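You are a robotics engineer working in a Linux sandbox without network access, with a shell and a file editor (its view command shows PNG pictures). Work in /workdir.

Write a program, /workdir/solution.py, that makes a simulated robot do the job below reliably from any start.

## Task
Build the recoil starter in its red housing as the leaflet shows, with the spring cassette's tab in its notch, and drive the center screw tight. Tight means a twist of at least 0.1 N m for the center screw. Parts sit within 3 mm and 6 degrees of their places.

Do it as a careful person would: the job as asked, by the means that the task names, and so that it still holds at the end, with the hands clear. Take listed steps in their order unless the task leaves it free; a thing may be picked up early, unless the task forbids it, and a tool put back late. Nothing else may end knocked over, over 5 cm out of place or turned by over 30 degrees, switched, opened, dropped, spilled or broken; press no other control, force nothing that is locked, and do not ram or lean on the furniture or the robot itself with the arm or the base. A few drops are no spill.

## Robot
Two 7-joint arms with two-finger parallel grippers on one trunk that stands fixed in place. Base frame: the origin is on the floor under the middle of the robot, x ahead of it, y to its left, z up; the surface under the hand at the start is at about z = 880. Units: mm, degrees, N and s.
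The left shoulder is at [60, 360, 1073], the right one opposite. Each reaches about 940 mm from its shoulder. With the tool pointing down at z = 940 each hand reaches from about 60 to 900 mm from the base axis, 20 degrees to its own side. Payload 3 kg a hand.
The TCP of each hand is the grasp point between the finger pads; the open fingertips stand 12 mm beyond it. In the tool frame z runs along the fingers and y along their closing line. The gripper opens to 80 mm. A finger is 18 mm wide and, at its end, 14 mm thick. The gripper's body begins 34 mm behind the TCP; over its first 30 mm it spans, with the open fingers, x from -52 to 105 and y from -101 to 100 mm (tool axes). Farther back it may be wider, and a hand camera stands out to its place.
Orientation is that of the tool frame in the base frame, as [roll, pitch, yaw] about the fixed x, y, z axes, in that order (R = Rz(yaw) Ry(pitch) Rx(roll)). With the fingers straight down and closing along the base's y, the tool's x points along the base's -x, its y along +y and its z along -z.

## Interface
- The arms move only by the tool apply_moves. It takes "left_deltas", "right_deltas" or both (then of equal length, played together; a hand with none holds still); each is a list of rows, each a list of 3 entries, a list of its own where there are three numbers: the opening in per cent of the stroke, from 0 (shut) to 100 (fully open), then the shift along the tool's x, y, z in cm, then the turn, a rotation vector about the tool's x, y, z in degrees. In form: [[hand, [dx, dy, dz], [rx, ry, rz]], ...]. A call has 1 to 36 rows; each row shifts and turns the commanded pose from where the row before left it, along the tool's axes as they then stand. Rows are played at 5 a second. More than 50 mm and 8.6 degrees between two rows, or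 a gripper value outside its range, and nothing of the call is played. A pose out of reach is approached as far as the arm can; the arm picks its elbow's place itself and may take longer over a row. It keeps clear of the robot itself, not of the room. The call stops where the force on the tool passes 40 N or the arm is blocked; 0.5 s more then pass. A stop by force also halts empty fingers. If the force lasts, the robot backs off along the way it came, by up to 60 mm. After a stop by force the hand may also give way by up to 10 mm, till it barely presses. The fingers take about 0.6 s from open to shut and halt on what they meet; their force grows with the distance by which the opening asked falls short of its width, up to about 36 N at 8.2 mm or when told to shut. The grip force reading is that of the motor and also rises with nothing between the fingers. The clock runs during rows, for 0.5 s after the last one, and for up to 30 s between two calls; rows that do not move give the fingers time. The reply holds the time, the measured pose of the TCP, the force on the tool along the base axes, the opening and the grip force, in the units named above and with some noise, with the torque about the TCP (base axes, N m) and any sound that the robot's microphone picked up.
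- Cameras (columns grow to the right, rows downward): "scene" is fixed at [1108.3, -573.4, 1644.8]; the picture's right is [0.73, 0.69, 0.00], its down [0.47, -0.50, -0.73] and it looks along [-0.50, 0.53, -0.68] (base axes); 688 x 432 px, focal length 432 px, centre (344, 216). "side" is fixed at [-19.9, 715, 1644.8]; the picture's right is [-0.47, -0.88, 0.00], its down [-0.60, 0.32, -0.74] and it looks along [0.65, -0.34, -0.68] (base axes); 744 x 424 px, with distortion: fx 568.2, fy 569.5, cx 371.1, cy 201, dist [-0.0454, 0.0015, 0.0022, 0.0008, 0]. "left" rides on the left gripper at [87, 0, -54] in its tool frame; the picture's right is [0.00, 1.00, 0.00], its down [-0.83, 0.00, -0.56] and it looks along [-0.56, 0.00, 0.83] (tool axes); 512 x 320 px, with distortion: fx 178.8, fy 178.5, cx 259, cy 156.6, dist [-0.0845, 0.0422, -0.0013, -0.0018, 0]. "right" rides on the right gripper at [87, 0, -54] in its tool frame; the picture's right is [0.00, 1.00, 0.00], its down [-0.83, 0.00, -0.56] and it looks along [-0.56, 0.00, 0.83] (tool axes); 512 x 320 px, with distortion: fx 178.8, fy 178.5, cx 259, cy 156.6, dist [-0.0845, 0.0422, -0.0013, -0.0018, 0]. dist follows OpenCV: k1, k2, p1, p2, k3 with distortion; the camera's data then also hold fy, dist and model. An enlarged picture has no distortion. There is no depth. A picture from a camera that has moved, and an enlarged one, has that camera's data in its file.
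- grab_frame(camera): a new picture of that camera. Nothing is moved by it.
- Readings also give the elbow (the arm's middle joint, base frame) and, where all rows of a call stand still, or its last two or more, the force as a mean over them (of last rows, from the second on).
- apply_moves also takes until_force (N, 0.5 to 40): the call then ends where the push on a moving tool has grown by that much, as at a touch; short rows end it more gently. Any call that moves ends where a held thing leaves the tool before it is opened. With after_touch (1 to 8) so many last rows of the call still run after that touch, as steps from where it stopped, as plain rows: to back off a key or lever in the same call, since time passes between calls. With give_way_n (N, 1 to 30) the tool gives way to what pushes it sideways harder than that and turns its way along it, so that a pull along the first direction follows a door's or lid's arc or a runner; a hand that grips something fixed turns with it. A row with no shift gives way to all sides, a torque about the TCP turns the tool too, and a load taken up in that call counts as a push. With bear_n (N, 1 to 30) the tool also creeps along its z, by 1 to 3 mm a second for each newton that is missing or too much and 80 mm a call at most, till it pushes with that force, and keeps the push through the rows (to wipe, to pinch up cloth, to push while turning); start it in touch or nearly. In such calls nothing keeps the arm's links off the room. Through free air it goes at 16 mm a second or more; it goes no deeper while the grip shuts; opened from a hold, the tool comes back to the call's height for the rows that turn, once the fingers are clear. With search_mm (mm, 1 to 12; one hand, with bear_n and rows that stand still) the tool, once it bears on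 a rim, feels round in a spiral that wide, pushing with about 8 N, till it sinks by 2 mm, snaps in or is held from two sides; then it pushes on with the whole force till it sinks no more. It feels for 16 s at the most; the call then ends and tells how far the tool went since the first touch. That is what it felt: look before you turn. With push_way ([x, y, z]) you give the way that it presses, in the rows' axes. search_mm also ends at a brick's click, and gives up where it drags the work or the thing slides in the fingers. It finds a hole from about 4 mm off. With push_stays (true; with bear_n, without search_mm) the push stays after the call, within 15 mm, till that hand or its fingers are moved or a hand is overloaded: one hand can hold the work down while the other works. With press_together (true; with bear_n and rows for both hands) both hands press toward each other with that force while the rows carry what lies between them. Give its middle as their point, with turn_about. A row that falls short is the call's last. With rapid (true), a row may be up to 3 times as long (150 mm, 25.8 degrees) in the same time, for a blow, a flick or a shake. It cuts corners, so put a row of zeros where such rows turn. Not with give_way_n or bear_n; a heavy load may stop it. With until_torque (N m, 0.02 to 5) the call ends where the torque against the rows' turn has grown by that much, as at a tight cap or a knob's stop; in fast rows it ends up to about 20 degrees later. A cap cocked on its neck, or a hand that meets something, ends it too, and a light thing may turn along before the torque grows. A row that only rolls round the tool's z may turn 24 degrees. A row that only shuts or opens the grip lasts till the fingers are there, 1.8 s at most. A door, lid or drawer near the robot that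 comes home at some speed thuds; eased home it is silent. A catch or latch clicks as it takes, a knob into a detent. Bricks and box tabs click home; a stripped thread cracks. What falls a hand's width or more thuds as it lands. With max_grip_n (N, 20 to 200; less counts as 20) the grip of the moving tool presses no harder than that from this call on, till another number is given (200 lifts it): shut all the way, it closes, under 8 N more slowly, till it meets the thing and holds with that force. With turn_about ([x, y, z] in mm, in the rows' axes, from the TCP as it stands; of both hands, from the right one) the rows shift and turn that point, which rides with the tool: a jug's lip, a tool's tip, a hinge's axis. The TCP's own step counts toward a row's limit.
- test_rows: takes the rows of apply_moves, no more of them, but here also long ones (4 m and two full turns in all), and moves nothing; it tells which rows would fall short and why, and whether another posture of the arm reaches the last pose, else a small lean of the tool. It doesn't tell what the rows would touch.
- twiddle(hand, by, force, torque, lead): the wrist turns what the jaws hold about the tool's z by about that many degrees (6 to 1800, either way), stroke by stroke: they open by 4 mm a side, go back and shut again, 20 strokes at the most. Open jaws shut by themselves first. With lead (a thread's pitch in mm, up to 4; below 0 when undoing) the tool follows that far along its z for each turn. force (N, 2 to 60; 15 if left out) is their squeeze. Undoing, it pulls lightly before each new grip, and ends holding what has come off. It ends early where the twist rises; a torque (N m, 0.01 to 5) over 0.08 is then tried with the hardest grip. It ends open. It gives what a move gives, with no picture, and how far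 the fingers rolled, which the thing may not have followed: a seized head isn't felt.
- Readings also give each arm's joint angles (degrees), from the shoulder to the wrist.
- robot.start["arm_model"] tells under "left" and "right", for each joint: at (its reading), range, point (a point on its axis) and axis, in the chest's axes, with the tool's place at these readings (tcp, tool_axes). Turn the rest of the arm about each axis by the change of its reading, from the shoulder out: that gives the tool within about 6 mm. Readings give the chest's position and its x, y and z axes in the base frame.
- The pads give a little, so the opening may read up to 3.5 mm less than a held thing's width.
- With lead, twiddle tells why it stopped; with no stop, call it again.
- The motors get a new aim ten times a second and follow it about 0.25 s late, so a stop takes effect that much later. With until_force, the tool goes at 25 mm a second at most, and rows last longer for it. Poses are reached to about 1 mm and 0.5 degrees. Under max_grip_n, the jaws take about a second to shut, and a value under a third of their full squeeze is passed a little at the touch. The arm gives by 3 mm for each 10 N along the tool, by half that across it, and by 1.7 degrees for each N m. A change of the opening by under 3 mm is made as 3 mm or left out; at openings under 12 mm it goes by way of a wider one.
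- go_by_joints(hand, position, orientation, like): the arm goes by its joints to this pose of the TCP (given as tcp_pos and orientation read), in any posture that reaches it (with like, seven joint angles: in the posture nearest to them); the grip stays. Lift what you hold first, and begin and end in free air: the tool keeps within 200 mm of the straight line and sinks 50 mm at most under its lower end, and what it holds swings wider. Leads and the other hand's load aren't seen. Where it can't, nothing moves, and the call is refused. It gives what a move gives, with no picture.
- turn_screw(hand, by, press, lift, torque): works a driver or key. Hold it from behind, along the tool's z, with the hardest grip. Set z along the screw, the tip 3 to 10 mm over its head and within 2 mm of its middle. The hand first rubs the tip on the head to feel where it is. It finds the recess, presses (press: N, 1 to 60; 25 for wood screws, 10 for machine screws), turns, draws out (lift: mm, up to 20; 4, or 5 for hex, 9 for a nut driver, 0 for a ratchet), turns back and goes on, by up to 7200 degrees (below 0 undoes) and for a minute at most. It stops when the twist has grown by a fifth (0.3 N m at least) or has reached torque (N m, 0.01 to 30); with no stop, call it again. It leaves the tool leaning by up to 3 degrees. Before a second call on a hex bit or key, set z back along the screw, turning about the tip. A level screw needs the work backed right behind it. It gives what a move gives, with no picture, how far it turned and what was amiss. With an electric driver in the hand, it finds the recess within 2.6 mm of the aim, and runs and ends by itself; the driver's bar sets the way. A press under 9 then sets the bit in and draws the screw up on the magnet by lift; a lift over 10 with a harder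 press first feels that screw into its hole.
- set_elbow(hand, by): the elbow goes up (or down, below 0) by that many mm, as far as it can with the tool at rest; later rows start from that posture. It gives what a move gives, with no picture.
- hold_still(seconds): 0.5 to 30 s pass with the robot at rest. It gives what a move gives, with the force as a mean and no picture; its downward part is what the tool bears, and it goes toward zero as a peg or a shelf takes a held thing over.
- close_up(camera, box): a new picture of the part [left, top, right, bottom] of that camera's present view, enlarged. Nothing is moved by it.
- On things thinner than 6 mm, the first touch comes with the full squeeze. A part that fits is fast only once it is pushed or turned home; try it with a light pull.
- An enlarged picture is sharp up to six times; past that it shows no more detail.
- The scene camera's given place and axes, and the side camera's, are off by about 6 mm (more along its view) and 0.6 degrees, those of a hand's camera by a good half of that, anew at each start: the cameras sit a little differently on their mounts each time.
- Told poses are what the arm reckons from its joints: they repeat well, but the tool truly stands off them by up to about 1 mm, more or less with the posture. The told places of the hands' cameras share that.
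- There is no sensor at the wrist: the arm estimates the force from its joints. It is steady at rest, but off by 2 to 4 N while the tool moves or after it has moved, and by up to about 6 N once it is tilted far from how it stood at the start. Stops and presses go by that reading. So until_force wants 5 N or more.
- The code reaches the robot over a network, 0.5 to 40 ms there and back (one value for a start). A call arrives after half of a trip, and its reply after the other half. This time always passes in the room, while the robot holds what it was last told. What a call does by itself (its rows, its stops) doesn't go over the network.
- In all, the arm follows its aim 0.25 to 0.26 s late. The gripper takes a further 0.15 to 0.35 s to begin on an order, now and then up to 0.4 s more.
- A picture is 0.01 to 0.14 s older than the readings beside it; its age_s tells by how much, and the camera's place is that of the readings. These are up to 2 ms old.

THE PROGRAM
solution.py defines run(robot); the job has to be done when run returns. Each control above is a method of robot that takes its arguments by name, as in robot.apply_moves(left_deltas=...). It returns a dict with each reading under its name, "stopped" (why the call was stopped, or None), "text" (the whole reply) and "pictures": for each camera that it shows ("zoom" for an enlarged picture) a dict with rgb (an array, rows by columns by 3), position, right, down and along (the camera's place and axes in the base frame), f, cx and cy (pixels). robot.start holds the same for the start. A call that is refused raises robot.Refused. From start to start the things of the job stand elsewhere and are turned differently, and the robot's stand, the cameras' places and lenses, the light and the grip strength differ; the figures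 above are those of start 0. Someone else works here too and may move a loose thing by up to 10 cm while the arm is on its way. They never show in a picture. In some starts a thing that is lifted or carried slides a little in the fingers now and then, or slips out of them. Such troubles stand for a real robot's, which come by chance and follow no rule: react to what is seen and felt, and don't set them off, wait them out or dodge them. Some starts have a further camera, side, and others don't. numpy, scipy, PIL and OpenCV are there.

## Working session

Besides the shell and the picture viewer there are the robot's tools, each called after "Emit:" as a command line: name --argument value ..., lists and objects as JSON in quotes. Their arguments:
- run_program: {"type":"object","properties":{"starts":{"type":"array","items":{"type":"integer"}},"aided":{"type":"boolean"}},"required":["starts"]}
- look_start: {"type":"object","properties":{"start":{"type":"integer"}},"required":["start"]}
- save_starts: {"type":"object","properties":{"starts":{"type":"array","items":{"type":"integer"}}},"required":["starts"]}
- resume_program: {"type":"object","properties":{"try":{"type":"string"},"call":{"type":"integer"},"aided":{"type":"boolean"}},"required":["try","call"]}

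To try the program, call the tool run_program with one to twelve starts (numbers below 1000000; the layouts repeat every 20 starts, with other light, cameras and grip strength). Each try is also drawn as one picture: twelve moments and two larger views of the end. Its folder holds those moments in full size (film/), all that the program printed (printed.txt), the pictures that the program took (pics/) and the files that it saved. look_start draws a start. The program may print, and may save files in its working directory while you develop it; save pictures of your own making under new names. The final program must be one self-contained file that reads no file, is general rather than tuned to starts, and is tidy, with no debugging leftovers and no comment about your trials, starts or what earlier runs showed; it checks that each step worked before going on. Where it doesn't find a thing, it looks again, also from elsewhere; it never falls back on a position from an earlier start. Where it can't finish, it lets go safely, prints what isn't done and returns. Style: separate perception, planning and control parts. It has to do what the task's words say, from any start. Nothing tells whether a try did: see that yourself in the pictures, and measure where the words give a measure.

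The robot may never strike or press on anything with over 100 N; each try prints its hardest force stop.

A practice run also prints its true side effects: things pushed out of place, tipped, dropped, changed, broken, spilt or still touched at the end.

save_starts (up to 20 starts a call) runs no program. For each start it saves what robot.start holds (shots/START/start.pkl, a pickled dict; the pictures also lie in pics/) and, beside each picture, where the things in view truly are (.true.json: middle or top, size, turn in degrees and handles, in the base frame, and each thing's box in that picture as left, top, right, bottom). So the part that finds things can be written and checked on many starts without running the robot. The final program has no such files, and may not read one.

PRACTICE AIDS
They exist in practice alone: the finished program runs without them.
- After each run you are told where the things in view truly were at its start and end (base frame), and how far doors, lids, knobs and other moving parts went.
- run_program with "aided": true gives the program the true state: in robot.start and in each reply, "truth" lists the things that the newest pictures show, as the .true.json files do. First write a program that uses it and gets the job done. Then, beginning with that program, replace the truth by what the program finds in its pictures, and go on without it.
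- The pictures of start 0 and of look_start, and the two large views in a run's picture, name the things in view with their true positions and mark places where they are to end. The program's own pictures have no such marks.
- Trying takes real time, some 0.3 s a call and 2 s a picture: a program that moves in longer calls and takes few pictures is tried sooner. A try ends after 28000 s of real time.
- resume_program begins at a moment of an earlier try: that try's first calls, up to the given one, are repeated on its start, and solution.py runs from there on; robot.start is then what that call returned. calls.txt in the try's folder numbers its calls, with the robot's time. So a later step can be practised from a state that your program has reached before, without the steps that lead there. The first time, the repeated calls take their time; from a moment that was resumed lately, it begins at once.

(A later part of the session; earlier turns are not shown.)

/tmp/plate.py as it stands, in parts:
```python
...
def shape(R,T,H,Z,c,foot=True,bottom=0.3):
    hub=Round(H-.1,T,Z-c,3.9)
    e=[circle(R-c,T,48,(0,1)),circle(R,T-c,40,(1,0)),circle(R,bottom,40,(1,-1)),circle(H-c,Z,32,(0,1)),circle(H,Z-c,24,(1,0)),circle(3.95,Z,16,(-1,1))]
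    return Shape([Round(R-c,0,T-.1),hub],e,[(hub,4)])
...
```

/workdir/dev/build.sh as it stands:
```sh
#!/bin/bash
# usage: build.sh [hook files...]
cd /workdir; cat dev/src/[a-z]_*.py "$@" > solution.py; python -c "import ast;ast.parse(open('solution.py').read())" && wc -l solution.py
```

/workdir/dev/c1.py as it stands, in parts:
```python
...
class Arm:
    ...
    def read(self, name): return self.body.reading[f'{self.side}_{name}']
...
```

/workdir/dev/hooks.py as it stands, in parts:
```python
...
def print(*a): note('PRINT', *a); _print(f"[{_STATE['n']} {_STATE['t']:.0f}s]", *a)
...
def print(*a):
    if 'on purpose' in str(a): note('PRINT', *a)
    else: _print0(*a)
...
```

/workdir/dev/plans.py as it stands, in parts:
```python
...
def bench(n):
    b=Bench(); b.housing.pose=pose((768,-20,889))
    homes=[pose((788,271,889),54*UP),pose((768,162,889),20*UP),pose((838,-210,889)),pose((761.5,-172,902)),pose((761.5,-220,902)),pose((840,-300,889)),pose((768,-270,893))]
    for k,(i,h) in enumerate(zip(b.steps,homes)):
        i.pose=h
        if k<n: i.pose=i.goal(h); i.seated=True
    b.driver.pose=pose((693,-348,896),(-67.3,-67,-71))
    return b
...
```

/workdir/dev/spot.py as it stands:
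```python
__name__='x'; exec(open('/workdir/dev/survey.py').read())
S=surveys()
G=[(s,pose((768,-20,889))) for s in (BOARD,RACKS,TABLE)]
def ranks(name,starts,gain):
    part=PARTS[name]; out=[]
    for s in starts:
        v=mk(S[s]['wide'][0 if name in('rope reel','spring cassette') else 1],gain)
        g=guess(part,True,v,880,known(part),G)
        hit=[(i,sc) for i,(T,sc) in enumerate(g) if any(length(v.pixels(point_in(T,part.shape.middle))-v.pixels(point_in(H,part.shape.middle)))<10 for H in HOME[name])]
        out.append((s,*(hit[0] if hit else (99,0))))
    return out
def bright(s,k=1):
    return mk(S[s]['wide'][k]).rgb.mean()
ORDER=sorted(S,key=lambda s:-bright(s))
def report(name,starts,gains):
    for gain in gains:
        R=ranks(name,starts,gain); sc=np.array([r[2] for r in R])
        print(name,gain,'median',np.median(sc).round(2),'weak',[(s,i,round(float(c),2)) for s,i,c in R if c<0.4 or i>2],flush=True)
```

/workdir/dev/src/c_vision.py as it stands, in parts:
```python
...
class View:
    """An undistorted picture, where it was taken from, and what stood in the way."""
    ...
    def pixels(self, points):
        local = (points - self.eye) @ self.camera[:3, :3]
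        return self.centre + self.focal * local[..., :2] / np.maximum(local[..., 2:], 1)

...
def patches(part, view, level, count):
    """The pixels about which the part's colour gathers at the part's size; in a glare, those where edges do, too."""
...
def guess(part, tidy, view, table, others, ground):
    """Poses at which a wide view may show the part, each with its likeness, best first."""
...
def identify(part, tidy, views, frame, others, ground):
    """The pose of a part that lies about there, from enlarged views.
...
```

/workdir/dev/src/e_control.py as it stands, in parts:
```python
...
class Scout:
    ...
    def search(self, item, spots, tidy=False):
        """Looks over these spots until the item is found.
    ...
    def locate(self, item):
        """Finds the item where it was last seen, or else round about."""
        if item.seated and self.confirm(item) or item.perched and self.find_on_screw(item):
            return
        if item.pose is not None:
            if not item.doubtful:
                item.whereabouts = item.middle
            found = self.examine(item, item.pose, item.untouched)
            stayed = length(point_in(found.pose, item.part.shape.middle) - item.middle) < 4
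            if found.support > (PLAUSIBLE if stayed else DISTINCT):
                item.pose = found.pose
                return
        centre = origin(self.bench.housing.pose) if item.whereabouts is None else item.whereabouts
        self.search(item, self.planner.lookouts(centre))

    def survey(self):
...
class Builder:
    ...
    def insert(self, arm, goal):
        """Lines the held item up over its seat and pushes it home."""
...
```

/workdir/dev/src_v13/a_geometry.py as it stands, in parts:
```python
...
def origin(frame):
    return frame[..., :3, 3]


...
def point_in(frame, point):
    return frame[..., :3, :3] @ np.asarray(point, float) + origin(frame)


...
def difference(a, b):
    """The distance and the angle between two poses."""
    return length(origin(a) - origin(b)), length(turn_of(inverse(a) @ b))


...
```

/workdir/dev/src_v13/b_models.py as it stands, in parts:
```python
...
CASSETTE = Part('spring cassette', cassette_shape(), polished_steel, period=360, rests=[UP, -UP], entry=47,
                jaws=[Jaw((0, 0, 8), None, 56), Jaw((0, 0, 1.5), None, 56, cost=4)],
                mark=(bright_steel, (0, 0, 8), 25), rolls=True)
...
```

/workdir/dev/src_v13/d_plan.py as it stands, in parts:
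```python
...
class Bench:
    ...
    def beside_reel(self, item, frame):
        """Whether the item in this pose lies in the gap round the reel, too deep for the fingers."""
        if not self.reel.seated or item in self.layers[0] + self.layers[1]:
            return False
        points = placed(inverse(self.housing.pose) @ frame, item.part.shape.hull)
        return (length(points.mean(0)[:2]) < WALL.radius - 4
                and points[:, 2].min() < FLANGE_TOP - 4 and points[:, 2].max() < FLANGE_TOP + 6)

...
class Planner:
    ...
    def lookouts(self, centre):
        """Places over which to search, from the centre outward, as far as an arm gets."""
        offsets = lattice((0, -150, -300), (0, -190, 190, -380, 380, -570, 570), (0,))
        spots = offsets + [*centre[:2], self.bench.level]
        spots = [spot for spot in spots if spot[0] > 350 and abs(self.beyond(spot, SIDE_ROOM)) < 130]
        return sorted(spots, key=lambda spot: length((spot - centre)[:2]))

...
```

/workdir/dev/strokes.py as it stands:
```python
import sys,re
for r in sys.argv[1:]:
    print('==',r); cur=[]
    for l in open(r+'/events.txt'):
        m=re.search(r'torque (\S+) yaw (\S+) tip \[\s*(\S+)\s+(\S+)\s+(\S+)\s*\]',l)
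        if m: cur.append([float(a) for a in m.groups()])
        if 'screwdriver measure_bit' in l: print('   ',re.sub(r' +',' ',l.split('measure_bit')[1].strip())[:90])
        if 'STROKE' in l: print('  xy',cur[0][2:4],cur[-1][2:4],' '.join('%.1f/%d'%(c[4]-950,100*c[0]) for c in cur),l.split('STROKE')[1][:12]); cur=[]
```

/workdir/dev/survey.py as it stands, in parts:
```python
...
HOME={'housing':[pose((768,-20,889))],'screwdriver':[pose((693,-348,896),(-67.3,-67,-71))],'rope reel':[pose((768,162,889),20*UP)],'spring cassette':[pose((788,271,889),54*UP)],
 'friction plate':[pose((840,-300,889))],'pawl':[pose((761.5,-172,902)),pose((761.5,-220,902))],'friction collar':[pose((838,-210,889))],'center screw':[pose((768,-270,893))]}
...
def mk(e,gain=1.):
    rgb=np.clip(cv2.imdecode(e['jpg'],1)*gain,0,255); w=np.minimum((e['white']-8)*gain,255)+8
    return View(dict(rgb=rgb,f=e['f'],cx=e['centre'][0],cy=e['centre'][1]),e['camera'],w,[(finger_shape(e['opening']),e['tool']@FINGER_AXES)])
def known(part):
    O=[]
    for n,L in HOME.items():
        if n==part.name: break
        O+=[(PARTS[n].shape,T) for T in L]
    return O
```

```bash
cd /workdir; cat > /tmp/a.py <<'EOF'
exec(open('/workdir/dev/spot.py').read())
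v=mk(S[132]['wide'][0]); part=CASSETTE
for T,sc in guess(part,True,v,880,known(part),G): print(vec(T),sc,v.pixels(point_in(T,part.shape.middle)))
print(patches(part,v,890,30), v.pixels(point_in(HOME['spring cassette'][0],part.shape.middle)))
EOF
OMP_NUM_THREADS=1 python /tmp/a.py
```

```text
[ 790.36  271.8   888.88    0.     -0.   -149.6 ] 0.6619140566248792 [369.97 166.24]
[667.91 240.52 897.55   0.     0.    86.46] 0.2018079640270053 [303.9   -5.68]
[668.1  264.35 884.17   0.     0.    85.22] 0.18949457472553222 [338.45 -14.93]
[669.67 182.99 884.52   0.    -0.   -81.59] 0.1839013944115877 [230.38  22.3 ]
[938.77 430.82 874.17   0.     0.    81.14] 0.1762633502451908 [508.98 247.29]
[684.19 179.5  881.33   0.     0.   128.9 ] 0.17563095458564393 [222.37  58.2 ]
[707.16 367.95 909.64   0.     0.    10.68] 0.12671781353667957 [546.71  -6.43]
[array([371.5, 160.5]), array([338.5,   0.5]), array([221.5,  48.5]), array([193.5, 166.5]), array([511.5,   0.5]), array([251.5, 203.5]), array([511.5, 260.5]), array([155.5, 252.5]), array([ 20.5, 241.5]), array([343.5,   0.5]), array([230.5,  49.5])] [360.89 158.15]
```

```bash
cd /workdir; cat >> dev/spot.py <<'EOF'
def close(name,starts,gains):
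    part=PARTS[name]
    for gain in gains:
        out=[]
        for s in starts:
            if (name,0) not in S[s]['near']: continue
            E,T=S[s]['near'][(name,0)]
            f=identify(part,True,[mk(e,gain) for e in E],T,known(part),G)
            d=difference(f.pose,HOME[name][0])
            out.append((s,round(float(f.support),2),round(float(d[0]),1),round(float(d[1]))))
        print(name,gain,'median',np.median([o[1] for o in out]),'weak',[o for o in out if o[1]<.5 or o[2]>3 or o[3]>5],flush=True)
EOF
cat > /tmp/a.py <<'EOF'
exec(open('/workdir/dev/spot.py').read())
close('center screw',ORDER[:24],(1,1.15,1.3))
close('friction plate',ORDER[:14],(1,1.15,1.3))
EOF
cat > /tmp/b.py <<'EOF'
exec(open('/workdir/dev/spot.py').read())
for n in ('friction collar','pawl'):
    close(n,ORDER[:20],(1,1.15,1.3))
EOF
export OMP_NUM_THREADS=1; python /tmp/a.py > /tmp/a.out 2>&1 & python /tmp/b.py; wait; cat /tmp/a.out
```

```text
friction collar 1 median 0.595 weak []
friction collar 1.15 median 0.52 weak [(8, 0.49, 1.2, 0), (156, 0.44, 1.3, 0), (136, 0.46, 1.6, 0), (128, 0.49, 0.9, 0), (107, 0.44, 0.4, 0), (79, 0.44, 1.4, 0), (119, 0.46, 0.6, 0)]
friction collar 1.3 median 0.455 weak [(8, 0.44, 1.2, 0), (156, 0.39, 1.3, 0), (136, 0.42, 1.6, 0), (128, 0.48, 0.9, 0), (107, 0.42, 0.0, 0), (79, 0.41, 1.4, 0), (125, 0.45, 1.3, 0), (31, 0.44, 0.9, 0), (132, 0.45, 3.0, 0), (88, 0.46, 1.5, 0), (32, 0.41, 2.6, 0), (102, 0.47, 0.4, 0), (152, 0.47, 0.3, 0), (119, 0.43, 0.6, 0)]
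pawl 1 median 0.8 weak []
pawl 1.15 median 0.77 weak []
pawl 1.3 median 0.74 weak []
center screw 1 median 0.675 weak []
center screw 1.15 median 0.605 weak [(128, 0.44, 2.1, 0)]
center screw 1.3 median 0.535 weak [(8, 0.38, 1.1, 0), (136, 0.4, 1.1, 0), (128, 0.4, 2.3, 0), (133, 0.35, 1.8, 0), (31, 0.48, 0.8, 0), (132, 0.49, 1.0, 0), (32, 0.46, 0.2, 0), (119, 0.43, 0.4, 0), (138, 0.49, 1.2, 0)]
friction plate 1 median 0.72 weak []
friction plate 1.15 median 0.7 weak []
friction plate 1.3 median 0.675 weak []
```

```bash
cd /workdir; cat > /tmp/ed.py <<'EOF'
import sys; sys.path.insert(0,'/workdir/dev'); from edit import *
sub('e','''        centre = origin(self.bench.housing.pose) if item.whereabouts is None else item.whereabouts
        self.search(item, self.planner.lookouts(centre))
''','''        spots = self.planner.lookouts(origin(self.bench.housing.pose) if item.whereabouts is None else item.whereabouts)
        if item.whereabouts is None and item.untouched:
            with suppress(Stuck):
                return self.search(item, spots, tidy=True)
        self.search(item, spots)
''')
sub('d','''        if not self.reel.seated or item in self.layers[0] + self.layers[1]:
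''','''        if item.home is None or not self.reel.seated or item in self.layers[0] + self.layers[1]:
''')
EOF
python /tmp/ed.py; cat dev/dropset.py | cut -c1-220 | head -50; cat dev/runbench.py | cut -c1-220; cat dev/mkbench.py | cut -c1-200 | head -40
```

```text
exec(open('/workdir/dev/lib.py').read())
import re, ast, time
def cases(pattern='runs/0[12][0-9]_start*'):
    for d in sorted(glob.glob(pattern)):
        try: L=open(d+'/events.txt').read().split('\n')
        except Exception: continue
        if not any('DROPPED' in l for l in L): continue
        r=Run(d[5:])
        for i,l in enumerate(L):
            m=re.search(r'DROPPED ([a-z ]*?) (?:\[[^(]*\] )?(\[\(.*\])$',l)
            if not m: continue
            truth=[t[-3:] for t in ast.literal_eval(m[2])]
            if not truth: continue
            rest=[]
            for l2 in L[i+2:]:
                if 'PRINT' in l2 or 'TAKEN' in l2 or 'DELIVERY' in l2: break
                rest.append(l2)
            G=[int(x) for l2 in rest for x in re.findall(r'guess '+m[1]+r' (\d+)',l2)]
            F=[int(x) for l2 in rest for x in re.findall(r'#(\d+) identify',l2)]
            if not G or not F: continue
            yield r,PARTS[m[1]],truth,G,F
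def miss(part,T,truth): 
    return min(((length(point_in(T,part.shape.middle)-np.array(c)),t) for c,_,t in truth))
def ground(O):
    H=[f for s,f in O if s is HOUSING.shape]
    return [(s,levelled(H[0])) for s in (BOARD,RACKS,TABLE)] if H else []
import sys
TAG,FILT=sys.argv[1],sys.argv[2]; PATCH=sys.argv[3:] 
_main=__name__; __name__='x'
exec(open('/workdir/dev/lib.py').read())
for p in PATCH: exec(open(p).read())
import time, multiprocessing as mp
C=pickle.load(open('dev/bench.pkl','rb'))
def mk(e): return View(dict(rgb=cv2.imdecode(e['jpg'],1),f=e['f'],cx=e['centre'][0],cy=e['centre'][1]),e['camera'],e['white'],[(finger_shape(e['opening']),e['tool']@FINGER_AXES)])
def unpack(c):
    G=[(s,levelled(c['housing'])) for s in (BOARD,RACKS,TABLE)] if c['housing'] is not None else []
    return PARTS[c['name']],[mk(e) for e in c['views']],c['frame'],[(SHAPES[n],T) for n,T in c['others']],G
def right(c,T):
    P=PARTS[c['name']]; t=c['truth']
    if t is None: return False
    tilt=tilt_of(T)
    if P is DRIVER: return length(point_in(T,P.shape.middle)-t[0])<8
    return length(point_in(T,P.shape.middle)-t[0])<(4.5 if P.shape.radius<30 else 7) and abs(tilt-t[2])<12
def one(i):
    c=C[i]; P,V,F,O,G=unpack(c); t0=time.process_time(); r=identify(P,False,V,F,O,G)
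    return i,r.pose,float(r.support),bool(right(c,r.pose)),time.process_time()-t0
def sel(i,c):
    name=c['name']; t=c['truth']; odd=t is not None and t[2]>=4; neg=t is None; run=c['run']
    return eval(FILT)
if _main=='__main__' and TAG!='-':
    idx=[i for i,c in enumerate(C) if sel(i,c)]
    sys.modules['x']=sys.modules['__main__']
    with mp.get_context('fork').Pool(2) as pool: res=pool.map(one,idx,1)
    pickle.dump(res,open(f'/tmp/bench_{TAG}.pkl','wb'))
    import collections; T=collections.defaultdict(collections.Counter)
    for i,p,s,ok,dt in res:
        c=C[i]; k=(c['name'],'neg' if c['truth'] is None else 'odd' if c['truth'][2]>=4 else 'flat')
        T[k]['n']+=1; T[k][('right' if ok else 'wrong')+('>.56' if s>.56 else '>.42' if s>.42 else '<')]+=1
    for k in sorted(T): print(k,dict(sorted(T[k].items())))
    print('time',np.mean([r[4] for r in res]))
__name__='x'
exec(open('/workdir/dev/lib.py').read())
KEY={'spring cassette':'cassette','rope reel':'reel','friction collar':'collar','pawl':'pawl','friction plate':'friction plate','center screw':'center screw','screwdriver':'driver'}
cases=[]; negs=[]
for name in sorted(os.listdir('runs')):
    if name<'036' or not os.path.exists(f'runs/{name}/log.pkl'): continue
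    try: R=Run(name)
    except Exception as e: continue
    seen={}; nn=0
    for k,f in enumerate(R.fits):
        if f['kind']!='identify' or f['name'] not in KEY: continue
        E=[R.views[i] for i in f['views']]
        if 'survey' in E[0]['tags'] or not E[0]['truth']: continue
        P=PARTS[f['name']]
        tr=[t for e in E for t in truth(e,KEY[f['name']]) if f['name']!='center screw' or True]
        g=point_in(f['frame'],P.shape.middle)
        near=sorted([t for t in tr if length(np.array(t[0])-g)<max(30,P.shape.radius+10)],key=lambda t:length(np.array(t[0])-g))
        H=[T for n,T in f['others'] if n=='housing']
        c=dict(run=name,k=k,name=f['name'],views=[{q:e[q] for q in ('jpg','f','centre','camera','white','opening','tool')} for e in E],frame=f['frame'],others=[(n,T) for n,T in f['others'] if n],housi
        if near:
            t=near[0]; key=(f['name'],tuple(np.round(np.array(t[0])/4)),round(t[2]/10))
            if any(n.rstrip('*')==f['name'] and length(point_in(T,P.shape.middle)-t[0])<8 for n,T in c['others']): continue
            seen[key]=seen.get(key,0)+1
            if seen[key]<=2: cases.append(dict(c,truth=t))
        elif f['support']>0.3 and nn<3 and tr and min(length(np.array(t[0])-g) for t in tr)>70:
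            nn+=1; negs.append(dict(c,truth=None))
import collections
print(collections.Counter((c['name'],'flat' if c['truth'][2]<4 else 'odd') for c in cases),len(negs),collections.Counter(c['name'] for c in negs))
pickle.dump(cases+negs,open('/workdir/dev/bench.pkl','wb'))
```

```bash
cd /workdir; dev/build.sh dev/hooks.py; cp -r dev/src dev/src_v14; cat > /tmp/noglare.py <<'EOF'
View.glare_map=lambda self: np.zeros(self.rgb.shape[:2],bool)
EOF
export OMP_NUM_THREADS=1
F="(np.median(cv2.imdecode(c['views'][0]['jpg'],1),2)>250).mean()>0.05"
(python dev/runbench.py new "$F" > /tmp/new.out 2>&1; python dev/runbench.py old "$F" /tmp/noglare.py > /tmp/old.out 2>&1) ; cat /tmp/old.out /tmp/new.out; python dev/strokes.py runs/068_start* | tail -14
```

```text
2578 solution.py
('center screw', 'flat') {'n': 6, 'right>.56': 6}
('center screw', 'odd') {'n': 1, 'right>.42': 1}
('friction collar', 'neg') {'n': 1, 'wrong<': 1}
('friction plate', 'flat') {'n': 10, 'right>.56': 10}
('pawl', 'flat') {'n': 1, 'right>.56': 1}
('pawl', 'odd') {'n': 5, 'right>.56': 5}
('screwdriver', 'odd') {'n': 1, 'right>.56': 1}
time 3.841513600039999
('center screw', 'flat') {'n': 6, 'right>.56': 6}
('center screw', 'odd') {'n': 1, 'right>.42': 1}
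('friction collar', 'neg') {'n': 1, 'wrong<': 1}
('friction plate', 'flat') {'n': 10, 'right>.56': 10}
('pawl', 'flat') {'n': 1, 'right>.56': 1}
('pawl', 'odd') {'n': 5, 'right>.56': 5}
('screwdriver', 'odd') {'n': 1, 'right>.56': 1}
time 3.9858104499199998
    sup 0.78 [769.3, -22.5, 955.7, 0.6, -0.2, -91.6] d [ 0.3 -0.3 -0.5 0.2 -0.7 -0. ] 0.2s
  xy [769.1, -21.8] [769.3, -20.8] 0.1/-18 0.1/-22 0.4/-17 0.1/-41 -0.9/-30 -0.7/-31 -0.8/-8 -0.8/15 -0.9/1 -1.1/7 -1.1/6 -0.9/22 -1.0/22 -0.9/42 -0.8/55 -1.0/61 -0.8/-27  True -0.18 
== runs/068_start161
    sup 0.82 [766.7, -17.6, 967.8, -0.1, -0.1, -91.1] d [-1.9 2. 0.6 -0.1 0. -0. ] 0.1s
    sup 0.79 [769.9, -21.8, 954.9, 0.3, -1.0, -91.5] d [ 1.5 -0.7 -1.7 -0.3 -0.9 0. ] 0.1s
    sup 0.81 [769.1, -19.7, 957.4, 0.3, -0.8, -91.4] d [ 0.3 0.2 0.1 -0.4 -0.6 -0. ] 0.1s
  xy [768.9, -19.9] [768.9, -17.3] 1.0/38 1.0/31 1.0/21 0.2/-6 -0.1/-1 0.0/10 -0.2/8 -0.2/41 0.0/38 0.0/46 0.0/51 0.1/60 -0.2/60 -0.3/62 -0.3/65 -0.4/68 -0.6/62 -0.6/15  True 0.1 [7
== runs/068_start162
    sup 0.82 [769.7, -18.0, 967.2, -1.0, -2.3, -91.3] d [ 0.7 2.2 0.5 -1.9 -0.6 -0. ] 0.2s
    sup 0.85 [768.2, -17.6, 957.9, 1.4, 0.7, -91.4] d [-0.7 2.6 -0.2 1.2 -0.3 0. ] 0.1s
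    sup 0.78 [768.7, -19.5, 957.7, -0.2, 0.2, -91.4] d [-0.3 0.4 -0.1 0.1 0.2 -0. ] 0.1s
  xy [769.4, -20.0] [770.1, -20.3] 3.4/2 3.5/-3 3.6/-14 3.6/-12 3.7/-11 3.7/13 3.5/-26 3.7/12 3.7/-3 1.8/-4 1.7/-12 1.6/-5 1.7/-1 1.7/1 1.9/13 2.1/-12 2.0/8 2.0/-3  False -0.08
    sup 0.85 [768.8, -20.1, 967.1, -1.0, -0.6, -91.8] d [-0.1 -0.8 -0.6 -1.3 0.1 0. ] 0.2s
  xy [768.7, -19.5] [769.1, -20.0] 1.8/-7 1.9/-21 1.9/-24 1.9/-18 0.9/-32 0.9/-17 1.1/0 1.0/26 0.9/25 0.9/40 1.4/31 1.4/47 1.2/70 1.2/65 1.2/101 1.3/-1  True -0.05 
```

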